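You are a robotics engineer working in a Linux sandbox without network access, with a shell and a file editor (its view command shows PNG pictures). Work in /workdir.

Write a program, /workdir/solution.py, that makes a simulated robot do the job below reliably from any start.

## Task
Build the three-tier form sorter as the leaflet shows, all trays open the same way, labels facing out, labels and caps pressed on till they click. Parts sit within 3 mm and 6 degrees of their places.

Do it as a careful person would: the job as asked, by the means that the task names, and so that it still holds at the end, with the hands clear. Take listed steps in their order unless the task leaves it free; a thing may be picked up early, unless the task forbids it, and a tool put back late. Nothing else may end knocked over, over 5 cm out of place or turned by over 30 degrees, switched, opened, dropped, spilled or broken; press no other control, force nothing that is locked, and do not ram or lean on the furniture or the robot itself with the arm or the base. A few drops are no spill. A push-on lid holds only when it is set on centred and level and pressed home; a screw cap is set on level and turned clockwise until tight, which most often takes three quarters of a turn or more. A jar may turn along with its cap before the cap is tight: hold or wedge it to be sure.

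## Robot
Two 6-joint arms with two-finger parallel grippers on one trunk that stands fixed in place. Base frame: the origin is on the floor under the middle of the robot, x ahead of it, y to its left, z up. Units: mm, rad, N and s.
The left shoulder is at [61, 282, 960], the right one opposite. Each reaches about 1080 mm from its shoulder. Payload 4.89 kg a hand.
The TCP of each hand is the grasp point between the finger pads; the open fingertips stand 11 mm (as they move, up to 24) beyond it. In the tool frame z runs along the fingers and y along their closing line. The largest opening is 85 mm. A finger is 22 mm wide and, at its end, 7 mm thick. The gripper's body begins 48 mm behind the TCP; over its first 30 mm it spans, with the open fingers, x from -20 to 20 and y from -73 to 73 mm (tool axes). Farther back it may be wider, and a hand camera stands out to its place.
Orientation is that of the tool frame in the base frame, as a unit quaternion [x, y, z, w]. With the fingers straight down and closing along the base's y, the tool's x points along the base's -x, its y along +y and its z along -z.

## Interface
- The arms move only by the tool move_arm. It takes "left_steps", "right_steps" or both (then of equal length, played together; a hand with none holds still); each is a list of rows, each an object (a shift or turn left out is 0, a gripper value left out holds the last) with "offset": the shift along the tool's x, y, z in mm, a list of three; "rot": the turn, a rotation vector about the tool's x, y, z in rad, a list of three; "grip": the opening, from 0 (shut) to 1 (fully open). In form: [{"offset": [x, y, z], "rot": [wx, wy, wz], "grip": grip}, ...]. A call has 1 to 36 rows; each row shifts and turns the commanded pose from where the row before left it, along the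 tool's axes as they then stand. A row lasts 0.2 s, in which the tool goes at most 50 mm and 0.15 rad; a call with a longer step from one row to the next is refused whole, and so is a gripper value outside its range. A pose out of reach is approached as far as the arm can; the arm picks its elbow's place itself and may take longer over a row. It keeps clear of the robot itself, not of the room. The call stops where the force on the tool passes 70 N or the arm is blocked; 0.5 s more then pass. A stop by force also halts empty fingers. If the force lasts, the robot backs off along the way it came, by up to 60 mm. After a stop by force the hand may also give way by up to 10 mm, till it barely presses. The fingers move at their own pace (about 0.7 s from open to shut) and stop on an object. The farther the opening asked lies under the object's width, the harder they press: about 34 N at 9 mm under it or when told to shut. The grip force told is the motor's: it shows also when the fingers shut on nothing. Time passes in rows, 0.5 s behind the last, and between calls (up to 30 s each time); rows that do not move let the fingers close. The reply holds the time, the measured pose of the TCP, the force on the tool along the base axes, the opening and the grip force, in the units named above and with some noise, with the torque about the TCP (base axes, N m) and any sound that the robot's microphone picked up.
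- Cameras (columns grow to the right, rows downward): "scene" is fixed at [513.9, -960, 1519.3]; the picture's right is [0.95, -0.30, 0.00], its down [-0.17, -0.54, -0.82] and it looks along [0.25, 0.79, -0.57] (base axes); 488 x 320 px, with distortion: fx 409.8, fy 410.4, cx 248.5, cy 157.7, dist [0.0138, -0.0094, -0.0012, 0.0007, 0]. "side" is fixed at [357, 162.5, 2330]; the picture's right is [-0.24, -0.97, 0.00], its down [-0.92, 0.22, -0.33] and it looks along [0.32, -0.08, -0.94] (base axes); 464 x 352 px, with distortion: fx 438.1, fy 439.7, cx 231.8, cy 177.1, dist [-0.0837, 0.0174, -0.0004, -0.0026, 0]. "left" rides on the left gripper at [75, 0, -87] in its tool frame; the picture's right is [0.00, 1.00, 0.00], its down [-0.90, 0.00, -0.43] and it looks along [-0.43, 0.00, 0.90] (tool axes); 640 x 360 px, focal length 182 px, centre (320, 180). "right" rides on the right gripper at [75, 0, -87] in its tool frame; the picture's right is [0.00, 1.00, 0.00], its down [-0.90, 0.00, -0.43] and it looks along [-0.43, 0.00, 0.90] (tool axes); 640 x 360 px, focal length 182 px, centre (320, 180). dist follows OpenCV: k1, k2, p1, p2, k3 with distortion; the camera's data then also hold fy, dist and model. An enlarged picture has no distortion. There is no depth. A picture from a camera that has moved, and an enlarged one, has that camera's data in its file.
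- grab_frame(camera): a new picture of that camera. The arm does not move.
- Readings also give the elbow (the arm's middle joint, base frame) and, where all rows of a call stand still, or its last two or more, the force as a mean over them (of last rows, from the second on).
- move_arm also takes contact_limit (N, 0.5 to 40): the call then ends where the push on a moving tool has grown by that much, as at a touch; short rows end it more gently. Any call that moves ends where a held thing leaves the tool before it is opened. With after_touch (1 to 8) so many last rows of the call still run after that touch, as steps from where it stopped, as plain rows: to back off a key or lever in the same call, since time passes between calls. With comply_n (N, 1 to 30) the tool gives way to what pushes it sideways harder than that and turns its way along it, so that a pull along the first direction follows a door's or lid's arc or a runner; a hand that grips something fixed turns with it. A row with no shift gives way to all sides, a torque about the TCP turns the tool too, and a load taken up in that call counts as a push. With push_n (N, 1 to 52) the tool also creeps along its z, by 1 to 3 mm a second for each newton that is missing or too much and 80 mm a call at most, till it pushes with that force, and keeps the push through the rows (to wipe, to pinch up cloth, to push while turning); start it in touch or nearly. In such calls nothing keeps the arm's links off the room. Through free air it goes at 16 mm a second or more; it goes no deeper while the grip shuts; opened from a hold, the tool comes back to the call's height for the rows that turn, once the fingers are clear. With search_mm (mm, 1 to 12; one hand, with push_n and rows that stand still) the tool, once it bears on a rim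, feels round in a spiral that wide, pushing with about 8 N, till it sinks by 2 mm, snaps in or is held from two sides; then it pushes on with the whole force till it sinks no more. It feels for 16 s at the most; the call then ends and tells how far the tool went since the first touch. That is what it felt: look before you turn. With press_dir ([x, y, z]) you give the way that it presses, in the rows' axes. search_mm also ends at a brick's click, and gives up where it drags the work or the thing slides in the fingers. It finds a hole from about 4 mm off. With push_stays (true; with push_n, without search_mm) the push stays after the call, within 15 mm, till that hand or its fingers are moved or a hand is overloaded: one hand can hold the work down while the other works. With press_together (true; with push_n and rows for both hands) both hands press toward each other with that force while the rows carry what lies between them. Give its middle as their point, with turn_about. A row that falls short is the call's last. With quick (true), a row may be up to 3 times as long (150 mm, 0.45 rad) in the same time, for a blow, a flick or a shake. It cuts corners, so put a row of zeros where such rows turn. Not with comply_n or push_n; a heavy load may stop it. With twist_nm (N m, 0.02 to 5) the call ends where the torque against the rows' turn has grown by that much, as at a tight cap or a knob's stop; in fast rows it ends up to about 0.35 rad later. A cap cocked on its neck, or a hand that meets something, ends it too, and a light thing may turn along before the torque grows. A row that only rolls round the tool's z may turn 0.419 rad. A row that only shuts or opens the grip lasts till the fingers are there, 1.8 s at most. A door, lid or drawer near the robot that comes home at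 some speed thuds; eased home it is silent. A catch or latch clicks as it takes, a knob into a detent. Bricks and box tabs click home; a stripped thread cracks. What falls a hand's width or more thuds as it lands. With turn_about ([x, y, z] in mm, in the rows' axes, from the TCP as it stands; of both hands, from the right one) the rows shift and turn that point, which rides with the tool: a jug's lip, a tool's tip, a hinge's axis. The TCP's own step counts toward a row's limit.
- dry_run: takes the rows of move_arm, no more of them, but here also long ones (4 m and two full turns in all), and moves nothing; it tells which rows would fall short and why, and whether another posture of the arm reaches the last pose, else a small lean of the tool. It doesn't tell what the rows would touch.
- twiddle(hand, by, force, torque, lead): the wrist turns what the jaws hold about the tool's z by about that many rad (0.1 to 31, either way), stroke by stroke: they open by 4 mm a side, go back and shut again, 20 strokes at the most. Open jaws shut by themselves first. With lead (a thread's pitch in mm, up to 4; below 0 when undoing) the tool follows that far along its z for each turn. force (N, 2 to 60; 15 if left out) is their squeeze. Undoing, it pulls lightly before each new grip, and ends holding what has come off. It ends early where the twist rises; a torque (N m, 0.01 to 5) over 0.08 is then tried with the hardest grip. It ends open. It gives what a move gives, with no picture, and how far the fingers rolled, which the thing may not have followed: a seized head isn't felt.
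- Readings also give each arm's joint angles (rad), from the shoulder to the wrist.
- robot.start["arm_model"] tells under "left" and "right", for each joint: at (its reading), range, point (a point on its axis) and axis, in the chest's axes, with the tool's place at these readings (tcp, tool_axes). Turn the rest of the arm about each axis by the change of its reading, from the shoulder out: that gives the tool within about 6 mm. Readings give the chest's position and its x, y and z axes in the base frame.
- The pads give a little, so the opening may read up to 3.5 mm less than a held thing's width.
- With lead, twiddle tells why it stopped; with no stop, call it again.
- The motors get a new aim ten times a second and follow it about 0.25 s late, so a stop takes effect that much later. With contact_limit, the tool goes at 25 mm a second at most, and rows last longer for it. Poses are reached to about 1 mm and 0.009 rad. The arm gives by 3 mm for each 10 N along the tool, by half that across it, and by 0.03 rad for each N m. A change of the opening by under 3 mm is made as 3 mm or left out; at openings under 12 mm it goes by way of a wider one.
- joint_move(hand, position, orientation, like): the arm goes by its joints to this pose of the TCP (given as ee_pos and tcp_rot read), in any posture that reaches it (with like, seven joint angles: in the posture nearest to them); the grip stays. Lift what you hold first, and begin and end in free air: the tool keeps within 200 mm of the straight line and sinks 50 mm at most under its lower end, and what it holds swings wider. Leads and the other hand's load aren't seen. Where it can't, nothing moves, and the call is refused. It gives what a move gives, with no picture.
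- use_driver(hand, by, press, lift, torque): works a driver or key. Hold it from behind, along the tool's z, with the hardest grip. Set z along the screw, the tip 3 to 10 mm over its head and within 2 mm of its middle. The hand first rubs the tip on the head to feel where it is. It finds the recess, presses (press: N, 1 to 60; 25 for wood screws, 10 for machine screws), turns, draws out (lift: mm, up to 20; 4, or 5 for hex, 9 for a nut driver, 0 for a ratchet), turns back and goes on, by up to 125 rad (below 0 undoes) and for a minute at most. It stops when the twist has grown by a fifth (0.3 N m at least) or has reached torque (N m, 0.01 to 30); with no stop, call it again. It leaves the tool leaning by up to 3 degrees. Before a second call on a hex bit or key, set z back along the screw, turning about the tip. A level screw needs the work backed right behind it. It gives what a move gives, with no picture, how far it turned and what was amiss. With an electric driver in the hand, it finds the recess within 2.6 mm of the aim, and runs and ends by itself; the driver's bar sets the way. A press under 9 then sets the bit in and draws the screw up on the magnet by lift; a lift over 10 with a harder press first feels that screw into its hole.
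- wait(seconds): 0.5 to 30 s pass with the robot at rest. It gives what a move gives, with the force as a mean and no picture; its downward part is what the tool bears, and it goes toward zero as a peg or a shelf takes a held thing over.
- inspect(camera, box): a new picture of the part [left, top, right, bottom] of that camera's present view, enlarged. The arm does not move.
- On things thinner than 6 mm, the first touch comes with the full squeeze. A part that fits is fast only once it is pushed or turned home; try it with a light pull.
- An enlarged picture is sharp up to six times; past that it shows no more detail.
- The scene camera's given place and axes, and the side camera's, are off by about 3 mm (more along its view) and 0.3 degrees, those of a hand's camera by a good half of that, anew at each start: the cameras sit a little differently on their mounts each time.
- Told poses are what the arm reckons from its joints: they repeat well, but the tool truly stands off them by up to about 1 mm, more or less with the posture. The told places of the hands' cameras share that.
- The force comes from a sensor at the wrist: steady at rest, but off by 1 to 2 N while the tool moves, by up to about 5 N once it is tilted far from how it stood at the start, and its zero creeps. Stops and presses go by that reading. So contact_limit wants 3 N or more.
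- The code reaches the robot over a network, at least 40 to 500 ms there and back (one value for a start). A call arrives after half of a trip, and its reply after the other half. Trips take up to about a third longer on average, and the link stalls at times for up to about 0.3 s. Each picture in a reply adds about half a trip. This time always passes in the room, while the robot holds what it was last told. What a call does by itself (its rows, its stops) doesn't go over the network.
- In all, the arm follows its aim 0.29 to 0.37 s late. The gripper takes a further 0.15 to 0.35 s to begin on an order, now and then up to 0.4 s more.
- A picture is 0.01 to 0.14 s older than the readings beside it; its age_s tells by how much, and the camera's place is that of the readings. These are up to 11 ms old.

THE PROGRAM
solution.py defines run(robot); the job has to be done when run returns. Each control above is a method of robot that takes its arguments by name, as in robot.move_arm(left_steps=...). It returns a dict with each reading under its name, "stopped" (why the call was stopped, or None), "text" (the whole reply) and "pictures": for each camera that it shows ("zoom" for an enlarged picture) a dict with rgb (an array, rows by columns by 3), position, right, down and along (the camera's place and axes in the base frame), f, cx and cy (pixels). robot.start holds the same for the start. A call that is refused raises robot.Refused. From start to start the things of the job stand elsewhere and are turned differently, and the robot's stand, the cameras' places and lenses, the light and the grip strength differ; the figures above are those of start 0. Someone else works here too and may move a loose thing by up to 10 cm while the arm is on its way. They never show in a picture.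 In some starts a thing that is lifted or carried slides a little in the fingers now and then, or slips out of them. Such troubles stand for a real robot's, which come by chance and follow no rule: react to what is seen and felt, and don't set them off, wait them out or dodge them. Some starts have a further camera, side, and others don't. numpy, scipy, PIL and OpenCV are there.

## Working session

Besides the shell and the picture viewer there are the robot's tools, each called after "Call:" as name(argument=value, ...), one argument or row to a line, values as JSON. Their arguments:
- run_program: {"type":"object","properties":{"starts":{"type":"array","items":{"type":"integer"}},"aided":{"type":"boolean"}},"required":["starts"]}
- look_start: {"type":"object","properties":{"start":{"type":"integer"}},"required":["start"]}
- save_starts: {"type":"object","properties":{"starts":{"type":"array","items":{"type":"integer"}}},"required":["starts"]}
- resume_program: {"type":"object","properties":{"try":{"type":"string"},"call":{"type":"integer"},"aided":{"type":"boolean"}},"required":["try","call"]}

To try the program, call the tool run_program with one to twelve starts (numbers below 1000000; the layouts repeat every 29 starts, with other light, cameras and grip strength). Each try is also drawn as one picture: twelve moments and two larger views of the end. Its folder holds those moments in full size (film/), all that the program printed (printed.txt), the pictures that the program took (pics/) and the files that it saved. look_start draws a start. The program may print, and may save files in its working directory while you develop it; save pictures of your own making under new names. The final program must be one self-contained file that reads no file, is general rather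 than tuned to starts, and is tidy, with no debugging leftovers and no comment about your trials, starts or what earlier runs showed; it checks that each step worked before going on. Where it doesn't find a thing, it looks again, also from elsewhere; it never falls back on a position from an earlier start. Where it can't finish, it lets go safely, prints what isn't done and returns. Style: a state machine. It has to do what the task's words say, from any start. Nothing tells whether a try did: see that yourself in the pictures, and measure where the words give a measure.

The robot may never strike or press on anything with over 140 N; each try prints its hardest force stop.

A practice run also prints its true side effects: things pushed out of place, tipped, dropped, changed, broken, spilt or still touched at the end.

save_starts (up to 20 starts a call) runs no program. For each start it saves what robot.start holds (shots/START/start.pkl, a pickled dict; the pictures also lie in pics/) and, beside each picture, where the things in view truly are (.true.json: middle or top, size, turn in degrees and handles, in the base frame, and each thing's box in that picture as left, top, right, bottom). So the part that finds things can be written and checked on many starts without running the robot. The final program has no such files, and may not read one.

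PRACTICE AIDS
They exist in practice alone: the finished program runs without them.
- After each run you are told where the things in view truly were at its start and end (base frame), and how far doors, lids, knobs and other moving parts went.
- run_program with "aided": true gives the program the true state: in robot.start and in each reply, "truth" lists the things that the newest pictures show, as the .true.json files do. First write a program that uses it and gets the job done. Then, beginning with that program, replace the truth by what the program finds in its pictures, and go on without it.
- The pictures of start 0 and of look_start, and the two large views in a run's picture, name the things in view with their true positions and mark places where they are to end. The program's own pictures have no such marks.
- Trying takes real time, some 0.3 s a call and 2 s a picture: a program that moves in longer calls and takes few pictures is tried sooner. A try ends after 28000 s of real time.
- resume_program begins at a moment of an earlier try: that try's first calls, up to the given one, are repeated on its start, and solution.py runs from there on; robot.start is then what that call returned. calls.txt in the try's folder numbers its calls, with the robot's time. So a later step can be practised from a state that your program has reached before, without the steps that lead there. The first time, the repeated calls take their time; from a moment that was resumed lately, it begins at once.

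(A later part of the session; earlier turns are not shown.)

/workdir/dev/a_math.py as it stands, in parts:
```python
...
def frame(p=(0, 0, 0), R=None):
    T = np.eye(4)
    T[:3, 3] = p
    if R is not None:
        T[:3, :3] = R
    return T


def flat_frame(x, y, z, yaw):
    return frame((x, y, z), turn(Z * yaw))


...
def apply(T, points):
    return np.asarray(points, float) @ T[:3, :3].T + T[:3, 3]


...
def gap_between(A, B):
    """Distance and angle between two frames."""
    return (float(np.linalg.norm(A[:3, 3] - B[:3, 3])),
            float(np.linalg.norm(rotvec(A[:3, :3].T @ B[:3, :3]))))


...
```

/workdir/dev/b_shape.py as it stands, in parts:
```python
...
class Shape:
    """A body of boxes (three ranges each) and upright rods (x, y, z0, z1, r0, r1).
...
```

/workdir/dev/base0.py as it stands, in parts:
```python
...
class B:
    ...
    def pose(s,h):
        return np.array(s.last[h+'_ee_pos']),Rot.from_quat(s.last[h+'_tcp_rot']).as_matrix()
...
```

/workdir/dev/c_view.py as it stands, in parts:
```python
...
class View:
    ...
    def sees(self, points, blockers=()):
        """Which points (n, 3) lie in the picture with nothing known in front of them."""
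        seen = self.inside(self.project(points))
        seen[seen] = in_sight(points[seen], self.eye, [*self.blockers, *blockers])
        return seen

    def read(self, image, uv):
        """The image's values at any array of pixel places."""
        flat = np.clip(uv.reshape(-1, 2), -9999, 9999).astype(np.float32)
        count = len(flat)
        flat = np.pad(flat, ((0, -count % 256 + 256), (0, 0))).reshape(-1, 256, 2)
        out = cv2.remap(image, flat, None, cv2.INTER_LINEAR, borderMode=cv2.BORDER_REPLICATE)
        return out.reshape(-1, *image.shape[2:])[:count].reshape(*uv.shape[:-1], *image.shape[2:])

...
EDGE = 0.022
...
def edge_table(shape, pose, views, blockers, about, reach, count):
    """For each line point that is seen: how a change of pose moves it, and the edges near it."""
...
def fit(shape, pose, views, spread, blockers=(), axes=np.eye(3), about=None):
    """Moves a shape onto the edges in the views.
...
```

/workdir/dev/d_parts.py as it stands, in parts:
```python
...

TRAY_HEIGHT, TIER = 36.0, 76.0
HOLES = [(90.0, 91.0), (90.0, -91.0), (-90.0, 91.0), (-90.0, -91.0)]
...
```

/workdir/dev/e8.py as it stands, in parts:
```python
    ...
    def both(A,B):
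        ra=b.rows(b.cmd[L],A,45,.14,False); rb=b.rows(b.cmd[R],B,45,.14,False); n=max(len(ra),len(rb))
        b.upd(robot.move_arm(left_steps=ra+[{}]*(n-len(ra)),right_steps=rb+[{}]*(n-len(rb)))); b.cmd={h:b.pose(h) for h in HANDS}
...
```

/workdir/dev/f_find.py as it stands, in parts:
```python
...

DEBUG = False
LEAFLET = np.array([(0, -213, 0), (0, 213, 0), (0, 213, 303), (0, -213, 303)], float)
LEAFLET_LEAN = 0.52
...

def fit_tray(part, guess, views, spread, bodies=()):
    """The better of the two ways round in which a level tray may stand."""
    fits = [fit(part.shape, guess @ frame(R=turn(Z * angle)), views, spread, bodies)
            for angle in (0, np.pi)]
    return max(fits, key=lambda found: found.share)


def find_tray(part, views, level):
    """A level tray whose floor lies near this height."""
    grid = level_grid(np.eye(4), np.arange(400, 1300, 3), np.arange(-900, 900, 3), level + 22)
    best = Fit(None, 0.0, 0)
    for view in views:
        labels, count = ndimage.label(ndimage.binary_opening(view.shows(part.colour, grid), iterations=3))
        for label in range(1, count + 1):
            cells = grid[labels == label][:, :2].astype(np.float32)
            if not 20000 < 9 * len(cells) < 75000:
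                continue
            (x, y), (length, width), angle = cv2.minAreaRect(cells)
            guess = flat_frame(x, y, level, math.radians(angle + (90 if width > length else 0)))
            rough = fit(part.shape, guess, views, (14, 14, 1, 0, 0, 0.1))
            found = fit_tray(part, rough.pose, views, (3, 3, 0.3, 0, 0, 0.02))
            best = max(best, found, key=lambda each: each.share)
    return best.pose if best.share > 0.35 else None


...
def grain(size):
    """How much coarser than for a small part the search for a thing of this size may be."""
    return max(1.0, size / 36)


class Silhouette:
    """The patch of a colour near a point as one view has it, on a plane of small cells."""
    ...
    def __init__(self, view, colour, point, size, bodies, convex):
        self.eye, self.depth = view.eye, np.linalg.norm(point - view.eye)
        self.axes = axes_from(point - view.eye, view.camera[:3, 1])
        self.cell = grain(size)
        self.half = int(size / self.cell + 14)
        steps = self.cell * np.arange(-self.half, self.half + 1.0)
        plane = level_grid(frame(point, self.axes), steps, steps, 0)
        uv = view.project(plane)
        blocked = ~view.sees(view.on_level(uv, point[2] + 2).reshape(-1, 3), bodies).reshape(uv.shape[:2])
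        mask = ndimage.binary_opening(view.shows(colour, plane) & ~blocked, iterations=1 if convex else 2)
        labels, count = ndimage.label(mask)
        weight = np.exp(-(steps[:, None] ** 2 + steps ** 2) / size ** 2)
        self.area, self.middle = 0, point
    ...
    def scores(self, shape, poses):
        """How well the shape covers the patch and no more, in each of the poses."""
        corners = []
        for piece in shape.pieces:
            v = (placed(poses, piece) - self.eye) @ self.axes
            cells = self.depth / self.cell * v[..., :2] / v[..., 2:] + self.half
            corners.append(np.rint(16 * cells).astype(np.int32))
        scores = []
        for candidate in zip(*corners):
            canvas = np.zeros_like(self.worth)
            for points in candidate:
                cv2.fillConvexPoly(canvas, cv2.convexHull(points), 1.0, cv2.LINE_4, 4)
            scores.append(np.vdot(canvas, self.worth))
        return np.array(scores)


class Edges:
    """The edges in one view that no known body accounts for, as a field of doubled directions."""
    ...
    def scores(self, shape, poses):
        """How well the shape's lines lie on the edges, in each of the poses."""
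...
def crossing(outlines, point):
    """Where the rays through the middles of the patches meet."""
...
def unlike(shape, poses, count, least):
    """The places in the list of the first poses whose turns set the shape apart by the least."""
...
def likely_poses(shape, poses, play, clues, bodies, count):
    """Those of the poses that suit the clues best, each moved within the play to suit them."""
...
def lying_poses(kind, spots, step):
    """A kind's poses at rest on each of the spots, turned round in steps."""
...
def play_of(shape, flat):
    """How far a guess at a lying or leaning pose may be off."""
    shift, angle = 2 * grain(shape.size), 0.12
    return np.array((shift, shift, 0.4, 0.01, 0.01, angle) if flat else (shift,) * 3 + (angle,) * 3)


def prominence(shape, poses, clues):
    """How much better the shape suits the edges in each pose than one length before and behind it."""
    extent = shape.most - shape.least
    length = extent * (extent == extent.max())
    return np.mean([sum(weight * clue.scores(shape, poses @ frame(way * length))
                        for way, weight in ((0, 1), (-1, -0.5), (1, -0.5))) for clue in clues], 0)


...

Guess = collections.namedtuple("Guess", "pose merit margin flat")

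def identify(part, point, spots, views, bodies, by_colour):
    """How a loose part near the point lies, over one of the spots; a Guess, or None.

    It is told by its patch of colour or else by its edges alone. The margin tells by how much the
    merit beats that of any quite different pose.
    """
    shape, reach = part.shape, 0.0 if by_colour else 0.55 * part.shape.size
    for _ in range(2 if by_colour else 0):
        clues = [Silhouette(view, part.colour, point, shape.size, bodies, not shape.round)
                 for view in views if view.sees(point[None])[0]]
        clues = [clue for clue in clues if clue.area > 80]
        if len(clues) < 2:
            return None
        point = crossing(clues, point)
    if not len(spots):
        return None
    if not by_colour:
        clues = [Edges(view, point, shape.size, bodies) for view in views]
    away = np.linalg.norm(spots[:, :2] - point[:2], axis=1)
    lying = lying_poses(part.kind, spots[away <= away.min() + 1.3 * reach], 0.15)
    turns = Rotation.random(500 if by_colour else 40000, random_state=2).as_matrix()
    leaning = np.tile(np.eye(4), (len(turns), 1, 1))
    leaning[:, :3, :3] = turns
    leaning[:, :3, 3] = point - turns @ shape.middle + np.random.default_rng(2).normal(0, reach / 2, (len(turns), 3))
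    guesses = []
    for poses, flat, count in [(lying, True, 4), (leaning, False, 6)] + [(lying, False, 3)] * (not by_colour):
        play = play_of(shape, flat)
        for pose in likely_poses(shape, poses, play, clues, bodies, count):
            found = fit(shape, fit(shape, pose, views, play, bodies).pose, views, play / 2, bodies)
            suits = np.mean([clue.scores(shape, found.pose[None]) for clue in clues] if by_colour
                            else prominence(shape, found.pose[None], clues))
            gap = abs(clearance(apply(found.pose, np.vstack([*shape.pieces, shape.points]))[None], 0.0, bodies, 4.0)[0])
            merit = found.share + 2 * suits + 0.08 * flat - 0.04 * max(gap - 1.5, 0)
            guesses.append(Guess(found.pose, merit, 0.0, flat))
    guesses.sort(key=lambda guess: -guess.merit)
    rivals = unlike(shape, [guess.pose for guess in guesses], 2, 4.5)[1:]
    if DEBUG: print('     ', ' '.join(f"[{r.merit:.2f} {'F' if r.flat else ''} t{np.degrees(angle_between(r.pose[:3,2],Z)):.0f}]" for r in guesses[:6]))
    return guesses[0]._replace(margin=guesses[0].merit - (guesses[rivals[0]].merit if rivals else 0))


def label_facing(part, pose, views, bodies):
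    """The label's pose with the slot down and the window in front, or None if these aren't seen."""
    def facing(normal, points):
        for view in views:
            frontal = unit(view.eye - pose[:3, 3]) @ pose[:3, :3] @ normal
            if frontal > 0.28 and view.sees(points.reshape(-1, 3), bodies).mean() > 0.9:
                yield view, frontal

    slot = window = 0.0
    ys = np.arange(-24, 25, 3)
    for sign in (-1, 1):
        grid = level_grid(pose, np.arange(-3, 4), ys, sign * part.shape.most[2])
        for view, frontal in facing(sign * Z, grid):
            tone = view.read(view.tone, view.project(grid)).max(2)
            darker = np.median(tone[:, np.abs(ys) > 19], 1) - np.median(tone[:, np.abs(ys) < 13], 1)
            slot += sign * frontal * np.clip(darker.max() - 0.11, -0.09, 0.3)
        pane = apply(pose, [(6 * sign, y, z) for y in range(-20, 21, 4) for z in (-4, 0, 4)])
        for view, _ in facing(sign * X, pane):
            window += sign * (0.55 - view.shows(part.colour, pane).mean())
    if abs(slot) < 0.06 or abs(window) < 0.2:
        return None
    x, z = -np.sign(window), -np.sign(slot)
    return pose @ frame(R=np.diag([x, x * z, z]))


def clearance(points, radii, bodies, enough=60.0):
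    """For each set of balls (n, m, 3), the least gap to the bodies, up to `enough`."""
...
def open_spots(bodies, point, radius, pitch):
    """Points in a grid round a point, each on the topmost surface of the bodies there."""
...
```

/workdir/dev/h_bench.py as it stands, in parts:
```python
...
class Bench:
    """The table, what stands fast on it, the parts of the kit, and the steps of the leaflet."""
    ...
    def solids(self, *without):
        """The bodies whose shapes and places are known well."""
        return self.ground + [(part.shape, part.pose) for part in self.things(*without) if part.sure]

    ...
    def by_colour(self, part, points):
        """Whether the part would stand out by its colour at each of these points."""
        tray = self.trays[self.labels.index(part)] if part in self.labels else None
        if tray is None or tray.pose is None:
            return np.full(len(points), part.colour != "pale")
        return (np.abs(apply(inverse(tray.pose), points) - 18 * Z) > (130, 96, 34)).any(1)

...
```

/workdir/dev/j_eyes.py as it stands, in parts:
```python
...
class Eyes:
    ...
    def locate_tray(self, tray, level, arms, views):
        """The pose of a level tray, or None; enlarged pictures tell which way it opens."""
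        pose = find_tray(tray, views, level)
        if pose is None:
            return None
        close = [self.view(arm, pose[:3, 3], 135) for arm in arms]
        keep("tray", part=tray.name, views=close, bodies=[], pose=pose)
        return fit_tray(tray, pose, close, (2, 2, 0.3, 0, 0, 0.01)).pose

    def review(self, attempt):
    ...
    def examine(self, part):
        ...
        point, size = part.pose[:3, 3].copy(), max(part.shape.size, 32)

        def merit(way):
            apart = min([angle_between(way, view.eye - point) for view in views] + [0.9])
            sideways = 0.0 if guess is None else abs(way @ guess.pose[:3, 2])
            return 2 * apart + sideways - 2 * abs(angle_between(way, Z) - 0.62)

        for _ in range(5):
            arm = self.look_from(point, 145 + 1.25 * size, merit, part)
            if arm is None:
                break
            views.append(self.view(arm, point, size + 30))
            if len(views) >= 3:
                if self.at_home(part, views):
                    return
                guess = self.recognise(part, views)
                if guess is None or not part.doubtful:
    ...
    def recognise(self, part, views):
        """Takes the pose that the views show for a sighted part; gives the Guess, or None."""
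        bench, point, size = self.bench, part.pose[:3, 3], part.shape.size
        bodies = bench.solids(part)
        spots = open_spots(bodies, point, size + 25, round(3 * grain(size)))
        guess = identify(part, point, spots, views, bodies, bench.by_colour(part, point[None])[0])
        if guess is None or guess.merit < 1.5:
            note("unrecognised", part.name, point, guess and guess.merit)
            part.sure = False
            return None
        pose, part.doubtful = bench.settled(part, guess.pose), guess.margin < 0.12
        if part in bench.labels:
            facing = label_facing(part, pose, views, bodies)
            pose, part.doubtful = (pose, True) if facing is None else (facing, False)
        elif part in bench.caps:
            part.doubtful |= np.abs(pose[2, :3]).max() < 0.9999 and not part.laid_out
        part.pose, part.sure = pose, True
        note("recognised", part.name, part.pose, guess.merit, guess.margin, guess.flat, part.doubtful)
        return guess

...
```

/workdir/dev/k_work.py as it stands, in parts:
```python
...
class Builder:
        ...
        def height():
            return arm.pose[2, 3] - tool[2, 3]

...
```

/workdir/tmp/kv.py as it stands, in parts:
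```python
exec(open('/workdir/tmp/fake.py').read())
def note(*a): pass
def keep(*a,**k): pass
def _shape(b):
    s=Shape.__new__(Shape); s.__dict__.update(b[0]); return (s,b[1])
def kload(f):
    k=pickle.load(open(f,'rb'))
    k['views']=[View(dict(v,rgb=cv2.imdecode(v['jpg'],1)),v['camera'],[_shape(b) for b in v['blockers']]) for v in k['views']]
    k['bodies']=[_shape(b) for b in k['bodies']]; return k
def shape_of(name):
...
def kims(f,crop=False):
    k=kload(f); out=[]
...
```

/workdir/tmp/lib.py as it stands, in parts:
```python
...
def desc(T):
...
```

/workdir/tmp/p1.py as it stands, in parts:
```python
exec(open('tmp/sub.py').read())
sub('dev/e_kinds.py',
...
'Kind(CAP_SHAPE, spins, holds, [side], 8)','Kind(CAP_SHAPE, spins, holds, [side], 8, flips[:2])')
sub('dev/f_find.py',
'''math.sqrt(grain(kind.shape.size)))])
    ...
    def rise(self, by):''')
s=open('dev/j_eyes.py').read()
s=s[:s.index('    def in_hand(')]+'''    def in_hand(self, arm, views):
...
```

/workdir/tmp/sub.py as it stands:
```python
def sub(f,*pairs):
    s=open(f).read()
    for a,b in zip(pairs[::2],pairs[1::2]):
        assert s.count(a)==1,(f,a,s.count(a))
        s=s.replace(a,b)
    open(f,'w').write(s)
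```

```bash
cd /workdir && cat > tmp/p2.py <<'EOF'
exec(open('tmp/sub.py').read())
s=open('dev/f_find.py').read()
sub('dev/f_find.py',
s[s.index('def fit_tray('):s.index('def find_tray(')],
'''def tray_facing(pose, views, bodies):
    """The tray's pose with the high wall at the back, or None if its ends aren't told apart."""
    def edged(view, x, z):
        rim = Shape(paths=[[(x, side * 20, z), (x, side * 66, z)] for side in (-1, 1)])
        strength = edge_table(rim, pose, [view], bodies, pose[:3, 3], 3.0, 4)[1].max(1)
        return np.mean(strength ** 2 / (strength ** 2 + EDGE ** 2)) if len(strength) > 15 else np.nan

    higher = np.nansum([sign * (edged(view, sign * 115.5, TRAY_HEIGHT) - edged(view, sign * 115.5, LIP_HEIGHT))
                        for view in views for sign in (-1, 1)])
    note("facing", higher)
    return pose @ flat_frame(0, 0, 0, np.pi * (higher < 0)) if abs(higher) > 0.4 else None


''',
'''            found = fit_tray(part, rough.pose, views, (3, 3, 0.3, 0, 0, 0.02))
''','''            found = fit(part.shape, rough.pose, views, (3, 3, 0.3, 0, 0, 0.02))
''',
'''    """A level tray whose floor lies near this height."""''','''    """A level tray whose floor lies at this height, either way round."""''')
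sub('dev/d_parts.py','TRAY_HEIGHT, TIER = 36.0, 76.0','TRAY_HEIGHT, LIP_HEIGHT, TIER = 36.0, 16.0, 76.0')
EOF
python3 tmp/p2.py; cat > tmp/t27.py <<'EOF'
exec(open('/workdir/tmp/kv.py').read().split("if __name__")[0])
def note(*a): global LAST; LAST=a[1]
def go(f):
    k=kload(f); tray_facing(k['pose'],k['views'],k['bodies']); return LAST
print(np.sort([go(f) for f in sorted(glob.glob('/workdir/runs/025_start*/k00*_tray.pkl'))]))
M=[]
for d in sorted(glob.glob('/workdir/runs/02[25]_start*')):
    L=open(d+'/log.txt').read().split('\n')
    for a,b in zip(L,L[1:]):
        if '== fetch' in a and 'refit' in b and 'tray' in b:
            M.append(go(f"{d}/k{int(b.split()[0]):04d}_refit.pkl"))
print('fetch',np.sort(M))
EOF
python3 tmp/t27.py; cat tmp/x4.py | head -50; grep -h "tray has slipped" runs/02[025]*/printed.txt | wc -l;  grep -h -E "recognised (green|red) tray|at home (green|red) tray" runs/022*/log.txt | head -30
```

```text
[-2.13 -2.07  0.44  1.29  1.39  1.39  1.4   1.44  1.51  1.65  1.66  1.67  1.71  1.77  1.78  1.8   1.86  1.87  1.96  1.97  1.97  1.98  2.    2.01  2.02  2.14  2.15  2.16
  2.2   2.22  2.28  2.3   2.33  2.38  2.52  2.54]
fetch [-0.32 -0.   -0.    0.    0.    0.    0.    0.    0.    0.    0.01  0.02  0.02  0.03  0.03  0.04  0.04  0.05  0.05  0.06  0.06  0.07  0.1   0.11  0.13  0.13  0.14  0.15
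  0.15  0.16  0.17  0.17  0.17  0.18  0.18  0.18  0.2   0.21  0.21  0.24  0.27  0.28  0.3   0.3   0.31  0.37  0.42  0.45]
def experiment(b, state):
    b.survey(); B=b.bench; rng=np.random.default_rng(int(abs(B.table[1,3])*100)); T={}
    def seen():
        for t in DEV['last'].get('truth') or []: T[(t['name'],tuple(t['centre']))]=t
    def drop(part, step):
        goal=B.goal(step)
        if not part.sure: b.eyes.examine(part)
        mv=b.planner.plan(part, shifted(goal,30*Z)) if part.shape.size>33 else b.planner.fishing(part)
        if mv is None: return
        b.part,b.move=part,mv; b.fetch(); a=mv.arm
        f=rng.uniform(.3,1.25); p=part.pose[:3,3]; to=p+min(f,1)*(goal[:3,3]-p); to[2]=max(goal[2,3]+50,860)
        if part in B.labels: to=B.trays[B.labels.index(part)].pose[:3,3]+(rng.uniform(-90,30),rng.uniform(-40,40),90)
        legs=b.planner.route(a, shifted(a.pose,to-p)); rows=a._rows(legs,False); rows[max(len(rows)-4,0)]['grip']=1.0
        a.load=None; a._run(rows); b.robot.wait(seconds=3); note('DROP',part.name,to); part.pose=None; part.sure=False
    S=B.steps; rs=[s for s in S if 'riser' in s.name]
    jobs=[(r,rs[2*(k%4)+(r.pose[1,3]<0)]) for k,r in enumerate(B.risers)]+[(B.divider,next(s for s in S if s.name=='divider'))]+[(l,S[0]) for l in B.labels]
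    for part,step in jobs:
        try:
            if part.pose is not None: drop(part,step)
        except Setback as e:
            note('SETBACK',e)
            for a in b.arms:
                if a.load is not None: a.load.pose=None; a.load=None; a.grip(60)
    b.eyes.review(0); seen()
    for spot in level_grid(B.table,(110,330),np.arange(-1080,-100,190),10).reshape(-1,3):
        views=[]
        for lean in (-.35,.35):
            wanted=unit(Z+lean*B.table[:3,0]+.15*np.sign(spot[1])*Y)
            arm=b.eyes.look_from(spot,280,lambda way:6*way@wanted)
            if arm is not None: views.append(b.eyes.view(arm,spot,135)); seen()
        keep('search',part='riser',views=views,bodies=B.solids(),pose=None,spot=spot)
    L=[t for t in T.values() if 'tray' not in t['name'] and 'cap' not in t['name']]
    json.dump(list(T.values()),open('truth.json','w')); checkpoint(b,b.choose); done=[]
    for t in sorted(L,key=lambda t:t['centre'][1]):
        point=np.array(t['centre'])+rng.uniform(-8,8,3)*(1,1,.4); views=[]
        if any(n==t['name'] and np.linalg.norm(np.array(c)-t['centre'])<8 for n,c in done): continue
        done.append((t['name'],t['centre']))
        for _ in range(3):
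            arm=b.eyes.look_from(point,185,lambda way:2*min([angle_between(way,v.eye-point) for v in views]+[.9])-2*abs(angle_between(way,Z)-.62))
            if arm is None: break
            views.append(b.eyes.view(arm,point,95 if t['name']=='divider' else 62))
        keep('examine',part=t['name'].replace(' clip',''),point=point,views=views,bodies=B.solids(),pose=None,truth=t)
    raise SystemExit
5
 277 at home red tray [0.6 -2.3 -0.7] 0.82 992
 276 at home red tray [3.0 -24.3 -0.1] 0.30 1120
 276 at home red tray [2.9 -7.3 1.9] 0.25 131
 282 at home red tray [2.0 -21.0 1.1] 0.29 1828
 282 at home red tray [-1.3 -14.8 -2.1] 0.26 108
 282 unrecognised red tray [819.1 -229.2 756.5] None
 286 at home red tray [2.1 -20.8 0.2] 0.23 1093
 286 at home red tray [0.0 0.0 0.0] 0.00 0
 292 at home red tray [1.7 -22.2 0.1] 0.27 1877
 292 at home red tray [-0.8 -0.3 -2.8] 0.18 293
 292 unrecognised red tray [829.3 -206.4 756.5] None
 296 at home red tray [2.4 -27.1 -0.3] 0.35 1134
 296 at home red tray [1.9 -22.3 1.6] 0.27 318
 302 at home red tray [4.1 -20.4 1.2] 0.26 1809
 302 at home red tray [-2.5 -16.5 -1.2] 0.33 35
 302 unrecognised red tray [848.6 -220.8 756.7] None
 306 at home red tray [0.9 -5.1 0.2] 0.30 739
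 306 at home red tray [0.0 0.0 0.0] 0.00 0
 310 at home red tray [2.5 -26.9 1.0] 0.31 1000
 310 at home red tray [0.0 0.0 0.0] 0.00 0
 315 at home red tray [3.0 -19.8 0.4] 0.34 647
 315 at home red tray [-1.7 -0.9 -0.6] 0.25 926
 322 at home red tray [1.1 -20.2 1.5] 0.28 1811
 322 at home red tray [2.2 -10.1 2.0] 0.31 647
 322 unrecognised red tray [898.1 -222.0 756.7] None
 327 at home red tray [2.2 -20.4 -0.1] 0.41 614
 327 at home red tray [3.9 -3.5 -0.1] 0.33 288
 335 at home red tray [1.6 -23.3 0.4] 0.30 1775
 335 at home red tray [-0.9 -20.8 -1.8] 0.27 111
 335 unrecognised red tray [888.2 -252.8 756.4] None
```

```bash
cd /workdir && cat > tmp/t28.py <<'EOF'
exec(open('/workdir/tmp/kv.py').read().split("if __name__")[0])
B=Bench(); out=[]
fs=[f for g in sys.argv[2:] for f in sorted(glob.glob(f'/workdir/runs/{g}/k*_examine.pkl')) if 'tray' in pickle.load(open(f,'rb'))['part']]
for f in fs[int(sys.argv[1])::2]:
    k=kload(f); p=next(q for q in B.parts if q.name==k['part']); t0=time.time()
    if len(k['views'])<2: continue
    g=identify(p,k['point'],open_spots(k['bodies'],k['point'],p.shape.size+25,round(3*grain(p.shape.size))),k['views'],k['bodies'],True)
    F=g and tray_facing(g.pose,k['views'],k['bodies'])
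    print(f[-20:-12],k['point'].round(),'->',g and (desc(g.pose if F is None else F),F is None,float(round(g.merit,2)),float(round(g.margin,2)),g.flat),round(time.time()-t0))
EOF
cat > tmp/p3.py <<'EOF'
exec(open('tmp/sub.py').read())
sub('dev/f_find.py',
'''        self.cell = grain(size)
''','''        self.cell, self.convex = grain(size), convex
''',
'''        for piece in shape.pieces:
            v = (placed''','''        for piece in [np.vstack(shape.pieces)] if self.convex else shape.pieces:
            v = (placed''',
'''    for _ in range(2 if by_colour else 0):
''','''    if not len(spots):
        return None
    for _ in range(2 if by_colour else 0):
''',
'''        point = crossing(clues, point)
    if not len(spots):
        return None
    if not by_colour:
        clues = [Edges(view, point, shape.size, bodies) for view in views]
''','''        point = crossing(clues, point)
        point[2] = max(point[2], spots[np.linalg.norm(spots - point, axis=1).argmin(), 2] + 3)
    if by_edges:
        clues = [Edges(view, point, shape.size, bodies) for view in views] + clues
''',
'''    shape, reach = part.shape, 0.0 if by_colour else 0.55 * part.shape.size
''','''    shape, clues, by_edges = part.shape, [], not by_colour or part.shape.size > 100
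    reach = min(0.55 * shape.size, 45) * by_edges
''',
'* (not by_colour):','* by_edges:',
'''            suits = np.mean([clue.scores(shape, found.pose[None]) for clue in clues] if by_colour
''','''            suits = np.mean([clue.scores(shape, found.pose[None]) for clue in clues if isinstance(clue, Silhouette)] if by_colour
''')
EOF
python3 tmp/p3.py; (python3 tmp/t28.py 0 025_start52 022_start26 > tmp/o0.txt & python3 tmp/t28.py 1 025_start52 022_start26 > tmp/o1.txt; wait); sort tmp/o0.txt tmp/o1.txt
```

```text
26/k0282 [ 819. -229.  756.] -> ('[844.45 -220.18 756.00] yaw 7.82 tilt 3.65', False, 2.65, 1.12, False) 8
26/k0292 [ 829. -206.  756.] -> ('[844.79 -220.05 755.33] yaw 7.86 tilt 3.64', False, 2.68, 0.84, False) 10
26/k0302 [ 849. -221.  757.] -> ('[844.70 -219.93 755.34] yaw 7.89 tilt 3.64', False, 2.67, 0.83, False) 9
26/k0322 [ 898. -222.  757.] -> ('[845.09 -221.32 755.37] yaw 7.81 tilt 4.02', False, 2.66, 0.92, False) 8
26/k0335 [ 888. -253.  756.] -> ('[844.82 -220.04 755.43] yaw 7.84 tilt 3.48', False, 2.67, 0.94, False) 8
26/k0345 [ 863. -200.  756.] -> ('[844.91 -220.32 754.97] yaw 7.80 tilt 3.55', False, 2.67, 0.85, False) 9
26/k0355 [ 796. -217.  756.] -> ('[845.37 -219.97 755.25] yaw 7.84 tilt 3.66', False, 2.63, 1.25, False) 9
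52/k0217 [737. 370. 756.] -> ('[763.42 373.82 755.40] yaw -169.48 tilt 3.77', False, 2.57, 0.94, False) 6
52/k0227 [757. 374. 756.] -> ('[763.59 374.45 755.32] yaw -169.36 tilt 3.91', False, 2.53, 1.26, False) 6
52/k0241 [800. 346. 756.] -> ('[763.52 375.45 755.57] yaw -169.42 tilt 4.56', False, 2.55, 0.86, False) 6
52/k0264 [777. 361. 757.] -> ('[763.56 375.21 755.78] yaw -169.40 tilt 4.22', False, 2.54, 0.87, False) 6
52/k0287 [820. 401. 756.] -> ('[763.89 374.13 755.11] yaw -169.57 tilt 4.20', False, 2.57, 1.13, False) 5
52/k0323 [767. 390. 757.] -> ('[763.94 375.32 755.95] yaw -169.53 tilt 4.55', False, 2.57, 0.86, False) 6
52/k0334 [734. 339. 757.] -> ('[763.42 375.28 755.69] yaw -169.44 tilt 4.10', False, 2.57, 0.79, False) 6
52/k0344 [755. 375. 756.] -> ('[763.67 375.50 755.52] yaw -169.45 tilt 4.50', False, 2.56, 0.96, False) 6
52/k0354 [800. 346. 756.] -> ('[763.64 375.50 755.56] yaw -169.41 tilt 4.52', False, 2.51, 0.78, False) 6
52/k0368 [718. 332. 756.] -> ('[764.06 375.46 755.81] yaw -169.52 tilt 4.36', False, 2.51, 0.67, False) 7
52/k0394 [745. 368. 756.] -> ('[763.47 375.44 755.65] yaw -168.99 tilt 4.22', False, 2.58, 0.88, False) 6
52/k0404 [764. 381. 756.] -> ('[763.84 375.84 755.86] yaw -169.07 tilt 4.33', False, 2.52, 1.3, False) 6
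52/k0414 [727. 343. 756.] -> ('[763.76 375.73 755.93] yaw -169.00 tilt 4.13', False, 2.49, 0.85, False) 7
52/k0424 [779. 373. 756.] -> ('[763.64 375.69 755.29] yaw -169.07 tilt 4.24', False, 2.54, 0.86, False) 7
52/k0434 [802. 346. 756.] -> ('[763.78 375.97 755.66] yaw -169.02 tilt 4.55', False, 2.54, 0.77, False) 7
52/k0452 [722. 376. 756.] -> ('[763.88 375.67 755.23] yaw -169.18 tilt 4.18', False, 2.56, 0.76, False) 7
52/k0466 [773. 351. 756.] -> ('[763.76 375.65 755.51] yaw -169.12 tilt 4.11', False, 2.57, 0.79, False) 7
52/k0483 [731. 411. 757.] -> ('[764.51 374.76 755.68] yaw -169.08 tilt 4.01', False, 2.56, 1.36, False) 7
52/k0513 [762. 388. 756.] -> ('[763.80 375.96 755.67] yaw -169.03 tilt 4.37', False, 2.51, 1.37, False) 7
52/k0523 [793. 370. 756.] -> ('[763.87 375.34 755.79] yaw -169.01 tilt 3.96', False, 2.53, 1.08, False) 7
52/k0533 [734. 339. 756.] -> ('[763.77 373.36 789.02] yaw 11.06 tilt 175.07', True, 2.52, 0.69, False) 7
52/k0547 [745. 395. 756.] -> ('[763.96 376.05 755.32] yaw -169.12 tilt 4.47', False, 2.52, 0.68, False) 7
52/k0557 [777. 361. 756.] -> ('[763.87 375.48 755.76] yaw -168.98 tilt 4.05', False, 2.56, 1.19, False) 7
52/k0579 [810. 331. 756.] -> ('[764.07 375.56 755.80] yaw -168.91 tilt 4.38', False, 2.57, 0.84, False) 7
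52/k0591 [778. 405. 757.] -> ('[764.23 374.57 755.26] yaw -169.20 tilt 4.04', False, 2.49, 1.04, False) 6
52/k0627 [777. 392. 756.] -> ('[763.76 375.90 755.85] yaw -169.03 tilt 4.52', False, 2.51, 0.8, False) 7
52/k0637 [761. 378. 757.] -> ('[763.76 375.79 755.43] yaw -168.99 tilt 4.49', False, 2.51, 1.27, False) 7
52/k0647 [720. 349. 756.] -> ('[763.76 375.96 755.82] yaw -169.11 tilt 4.24', False, 2.57, 0.86, False) 6
52/k0661 [742. 399. 756.] -> ('[764.16 375.97 755.62] yaw -169.07 tilt 4.40', False, 2.53, 0.93, False) 7
52/k0687 [790. 341. 757.] -> ('[763.52 375.70 755.27] yaw -168.98 tilt 4.25', False, 2.42, 0.69, False) 7
52/k0702 [739. 354. 757.] -> ('[764.33 374.73 755.19] yaw -169.16 tilt 4.04', False, 2.48, 0.96, False) 7
```

```bash
cd /workdir && cat > tmp/p4.py <<'EOF'
exec(open('tmp/sub.py').read())
s=open('dev/f_find.py').read()
sub('dev/f_find.py',s[s.index('Guess = collections'):s.index('def label_facing')],
'''def find_shoved(shape, pose, views, bodies):
    """Where a large flat-lying body has been shoved from this pose; None if it has not been."""
    steps, spread = np.arange(-133, 134, 7), (5, 5, 0.3, 0, 0, 0.03)
    turned = np.array([pose @ flat_frame(0, 0, 0, yaw) for yaw in np.arange(-0.6, 0.61, 0.04)])
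    poses = np.concatenate([frame((x, y, 0)) @ turned for x in steps for y in steps])
    clues = [Edges(view, pose[:3, 3], 100, bodies) for view in views]
    likeliest = likely_poses(shape, poses, np.array((2, 2, 0, 0, 0, 0.01)), clues, [], 4)
    found = max((fit(shape, guess, views, spread, bodies) for guess in likeliest), key=lambda each: each.share)
    unmoved = fit(shape, pose, views, np.array(spread) / 4, bodies)
    note("shoved", found.pose[:3, 3] - pose[:3, 3], found.share, unmoved.share, found.count)
    return found.pose if gap_between(found.pose, pose)[0] > 5 and found.share > unmoved.share + 0.12 else None


Guess = collections.namedtuple("Guess", "pose merit margin flat")


def silhouettes(part, point, spots, views, bodies):
    """A part's patches of colour near the point, and the point over the spots where they cross."""
    for _ in range(2):
        patches = [Silhouette(view, part.colour, point, part.shape.size, bodies, not part.shape.round)
                   for view in views if view.sees(point[None])[0]]
        patches = [patch for patch in patches if patch.area > 80]
        point = crossing(patches, point)
        point[2] = max(point[2], spots[np.linalg.norm(spots - point, axis=1).argmin(), 2] + 3)
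    return patches, point


def leaning_poses(shape, point, reach):
    """Poses of every turn at the point or, within a reach, many more round it with the top side up."""
    turns = Rotation.random(80000 if reach else 500, random_state=2).as_matrix()
    turns = turns[turns[:, 2, 2] > 0] if reach else turns
    poses = np.tile(np.eye(4), (len(turns), 1, 1))
    poses[:, :3, :3] = turns
    poses[:, :3, 3] = point - turns @ shape.middle + np.random.default_rng(2).normal(0, reach / 2, (len(turns), 3))
    return poses


def identify(part, point, spots, views, bodies, by_colour):
    """How a loose part near the point lies, over one of the spots; a Guess, or None.

    It is told by its patch of colour or else by its edges, and a tray by both. The margin tells by
    how much the merit beats that of any quite different pose.
    """
    shape, by_edges = part.shape, not by_colour or part.shape.size > 100
    patches, point = silhouettes(part, point, spots, views, bodies) if by_colour else ([], point)
    if by_colour and len(patches) < 2:
        return None
    clues = [Edges(view, point, shape.size, bodies) for view in views if by_edges] + patches
    reach, away = min(0.55 * shape.size, 45) * by_edges, np.linalg.norm(spots[:, :2] - point[:2], axis=1)
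    lying = lying_poses(part.kind, spots[away <= away.min() + 1.3 * reach], 0.15)
    searches = [(lying, True, 4), (leaning_poses(shape, point, reach), False, 6)] + [(lying, False, 3)] * by_edges
    guesses = []
    for poses, flat, count in searches:
        play = play_of(shape, flat)
        for pose in likely_poses(shape, poses, play, clues, bodies, count):
            pose, share, _ = fit(shape, fit(shape, pose, views, play, bodies).pose, views, play / 2, bodies)
            suits = np.mean([patch.scores(shape, pose[None]) for patch in patches]
                            or prominence(shape, pose[None], clues))
            gap = abs(clearance(apply(pose, np.vstack([*shape.pieces, shape.points]))[None], 0.0, bodies, 4.0)[0])
            guesses.append(Guess(pose, share + 2 * suits + 0.08 * flat - 0.04 * max(gap - 1.5, 0), 0.0, flat))
    guesses.sort(key=lambda guess: -guess.merit)
    rivals = unlike(shape, [guess.pose for guess in guesses], 2, 4.5)[1:]
    return guesses[0]._replace(margin=guesses[0].merit - (guesses[rivals[0]].merit if rivals else 0))


''','DEBUG = False\n','')
sub('dev/j_eyes.py',
'''        guess = identify(part, point, spots, views, bodies, bench.by_colour(part, point[None])[0])
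''','''        by_colour = bench.by_colour(part, point[None])[0]
        guess = identify(part, point, spots, views, bodies, by_colour) if len(spots) else None
''',
'''        if part in bench.labels:
            facing = label_facing(part, pose, views, bodies)
''','''        if part in bench.labels + bench.trays:
            facing = tray_facing(pose, views, bodies) if part in bench.trays else label_facing(part, pose, views, bodies)
''',
'''        return fit_tray(tray, pose, close, (2, 2, 0.3, 0, 0, 0.01)).pose
''','''        spread, bodies = (2, 2, 0.3, 0, 0, 0.01), self.bench.solids(tray)
        pose = tray_facing(fit(tray.shape, pose, close, spread, bodies).pose, close, bodies)
        return None if pose is None else fit(tray.shape, pose, close, spread, bodies).pose
''',
'145 + 1.25 * size','128 + 1.8 * size')
EOF
python3 tmp/p4.py; cat > tmp/t29.py <<'EOF'
exec(open('/workdir/tmp/kv.py').read().split("if __name__")[0])
def note(*a): global LAST; LAST=a
for d in sorted(glob.glob('/workdir/runs/02[25]_start*'))[int(sys.argv[1])::2]:
    L=open(d+'/log.txt').read().split('\n'); n=0
    for a,b in zip(L,L[1:]):
        if '== recover' in a and 'refit' in b and 'tray' in b and n<2:
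            k=kload(f"{d}/k{int(b.split()[0]):04d}_refit.pkl")
            if len(k['views'])<2: continue
            n+=1; print(d[-10:],b.split()[0],end=' ')
            for j in (1,2):
                t0=time.time(); S,P=k['bodies'][j]; r=find_shoved(S,P,k['views'],k['bodies'][:j]+k['bodies'][j+1:]+[(shape_of(k['part']),k['pose'])])
                print(LAST[1][:2].round(),np.array(LAST[2:4]),'MOVED'*(r is not None),end=' ')
            print(round(time.time()-t0))
EOF
(python3 tmp/t29.py 0 > tmp/o0.txt & python3 tmp/t29.py 1 > tmp/o1.txt; wait); sort tmp/o0.txt tmp/o1.txt
```

```text
22_start13 351 [-0. -0.] [0.8  0.78]  [ 1. -1.] [0.82 0.83]  1
22_start14 388 [0. 1.] [0.8  0.79]  [1. 1.] [0.86 0.86]  1
22_start14 405 [0. 2.] [0.82 0.81]  [1. 2.] [0.86 0.86]  1
22_start16 651 [-0. -1.] [0.78 0.77]  [ 1. -1.] [0.83 0.84]  1
22_start17 290 [-0. -0.] [0.79 0.79]  [0. 1.] [0.84 0.84]  1
22_start17 473 [-0. -0.] [0.79 0.79]  [0. 1.] [0.83 0.83]  1
22_start19 272 [0. 1.] [0.65 0.7 ]  [-1.  0.] [0.81 0.8 ]  1
22_start22 209 [-1.  2.] [0.71 0.68]  [-1.  2.] [0.73 0.7 ]  1
22_start25 34 [-0.  1.] [0.63 0.62]  [-0.  1.] [0.73 0.73]  1
22_start25 39 [-6.  4.] [0.7  0.68]  [-2.  0.] [0.64 0.65]  1
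22_start26 271 [-4.  1.] [0.63 0.6 ]  [-1.  1.] [0.79 0.8 ]  1
22_start26 477 [1. 1.] [0.82 0.82]  [-1.  1.] [0.83 0.84]  1
22_start27 313 [0. 0.] [0.79 0.79]  [-1.  1.] [0.83 0.82]  1
22_start28 400 [1. 1.] [0.82 0.81]  [1. 1.] [0.85 0.85]  1
22_start28 405 [1. 1.] [0.85 0.83]  [2. 1.] [0.83 0.82]  1
25_start25 199 [ 0. -0.] [0.67 0.67]  [-0.  1.] [0.8 0.8]  1
25_start28 322 [1. 0.] [0.79 0.79]  [1. 1.] [0.84 0.86]  1
25_start45 217 [1. 0.] [0.8 0.8]  [-21.  21.] [0.78 0.22] MOVED 1
25_start45 279 [1. 0.] [0.79 0.79]  [-21.  20.] [0.79 0.2 ] MOVED 1
25_start52 204 [1. 0.] [0.71 0.71]  [-1. -0.] [0.56 0.52]  1
25_start52 66 [1. 1.] [0.74 0.72]  [-1. -0.] [0.7  0.66]  1
```

```bash
cd /workdir && ls && ls dev && wc -l dev/*.py && cat mk.sh && cat tmp/sub.py && cat tmp/ck.py
```

```text
dev
mk.sh
old
pics
runs
shots
solution.py
start0
tmp
a_math.py
b_shape.py
base0.py
c_view.py
d_parts.py
e1.py
e2.py
e3.py
e4.py
e5.py
e6.py
e7.py
e8.py
e_kinds.py
f_find.py
g_arm.py
h_bench.py
i_plan.py
j_eyes.py
k_work.py
x_rig.py
z_dev.py
   172 dev/a_math.py
   115 dev/b_shape.py
    41 dev/base0.py
   238 dev/c_view.py
   102 dev/d_parts.py
    28 dev/e1.py
    25 dev/e2.py
     6 dev/e3.py
    28 dev/e4.py
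    36 dev/e5.py
    29 dev/e6.py
    34 dev/e7.py
    21 dev/e8.py
   101 dev/e_kinds.py
   427 dev/f_find.py
   173 dev/g_arm.py
   119 dev/h_bench.py
   317 dev/i_plan.py
   367 dev/j_eyes.py
   375 dev/k_work.py
    71 dev/x_rig.py
    84 dev/z_dev.py
  2909 total
#!/bin/bash
# mk.sh [checkpoint|-] [experiment file]
cd /workdir; cat dev/[a-w]_*.py dev/z_dev.py > solution.py
R="None"; [ -n "$1" ] && [ "$1" != "-" ] && R="'/workdir/$1'"
echo "RESUME = $R" >> solution.py
[ -n "$2" ] && cat $2 >> solution.py
python3 -m pyflakes solution.py 2>/dev/null; python3 -c "import ast;ast.parse(open('solution.py').read())" && wc -l solution.py
def sub(f,*pairs):
    s=open(f).read()
    for a,b in zip(pairs[::2],pairs[1::2]):
        assert s.count(a)==1,(f,a,s.count(a))
        s=s.replace(a,b)
    open(f,'w').write(s)
exec(open('/workdir/tmp/kv.py').read().split("if __name__")[0])
_z=open('/workdir/dev/z_dev.py').read()
exec(_z[_z.index('def _fmt'):_z.index('def note')]); exec(_z[_z.index('def _dump'):_z.index('def checkpoint')]); exec(_z[_z.index('def restore'):_z.index('def inject')])
def note(*a): print('   #',*map(_fmt,a))
class FR:
    Refused=KeyError
def ck(run,call=None):
    fs=sorted(glob.glob(f'/workdir/runs/{run}/c*.pkl'))
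    f=fs[-1] if call is None else [x for x in fs if int(x[-8:-4])<=call][-1]
    b,s=restore(FR(),f); print(f,s.__name__); return b
```

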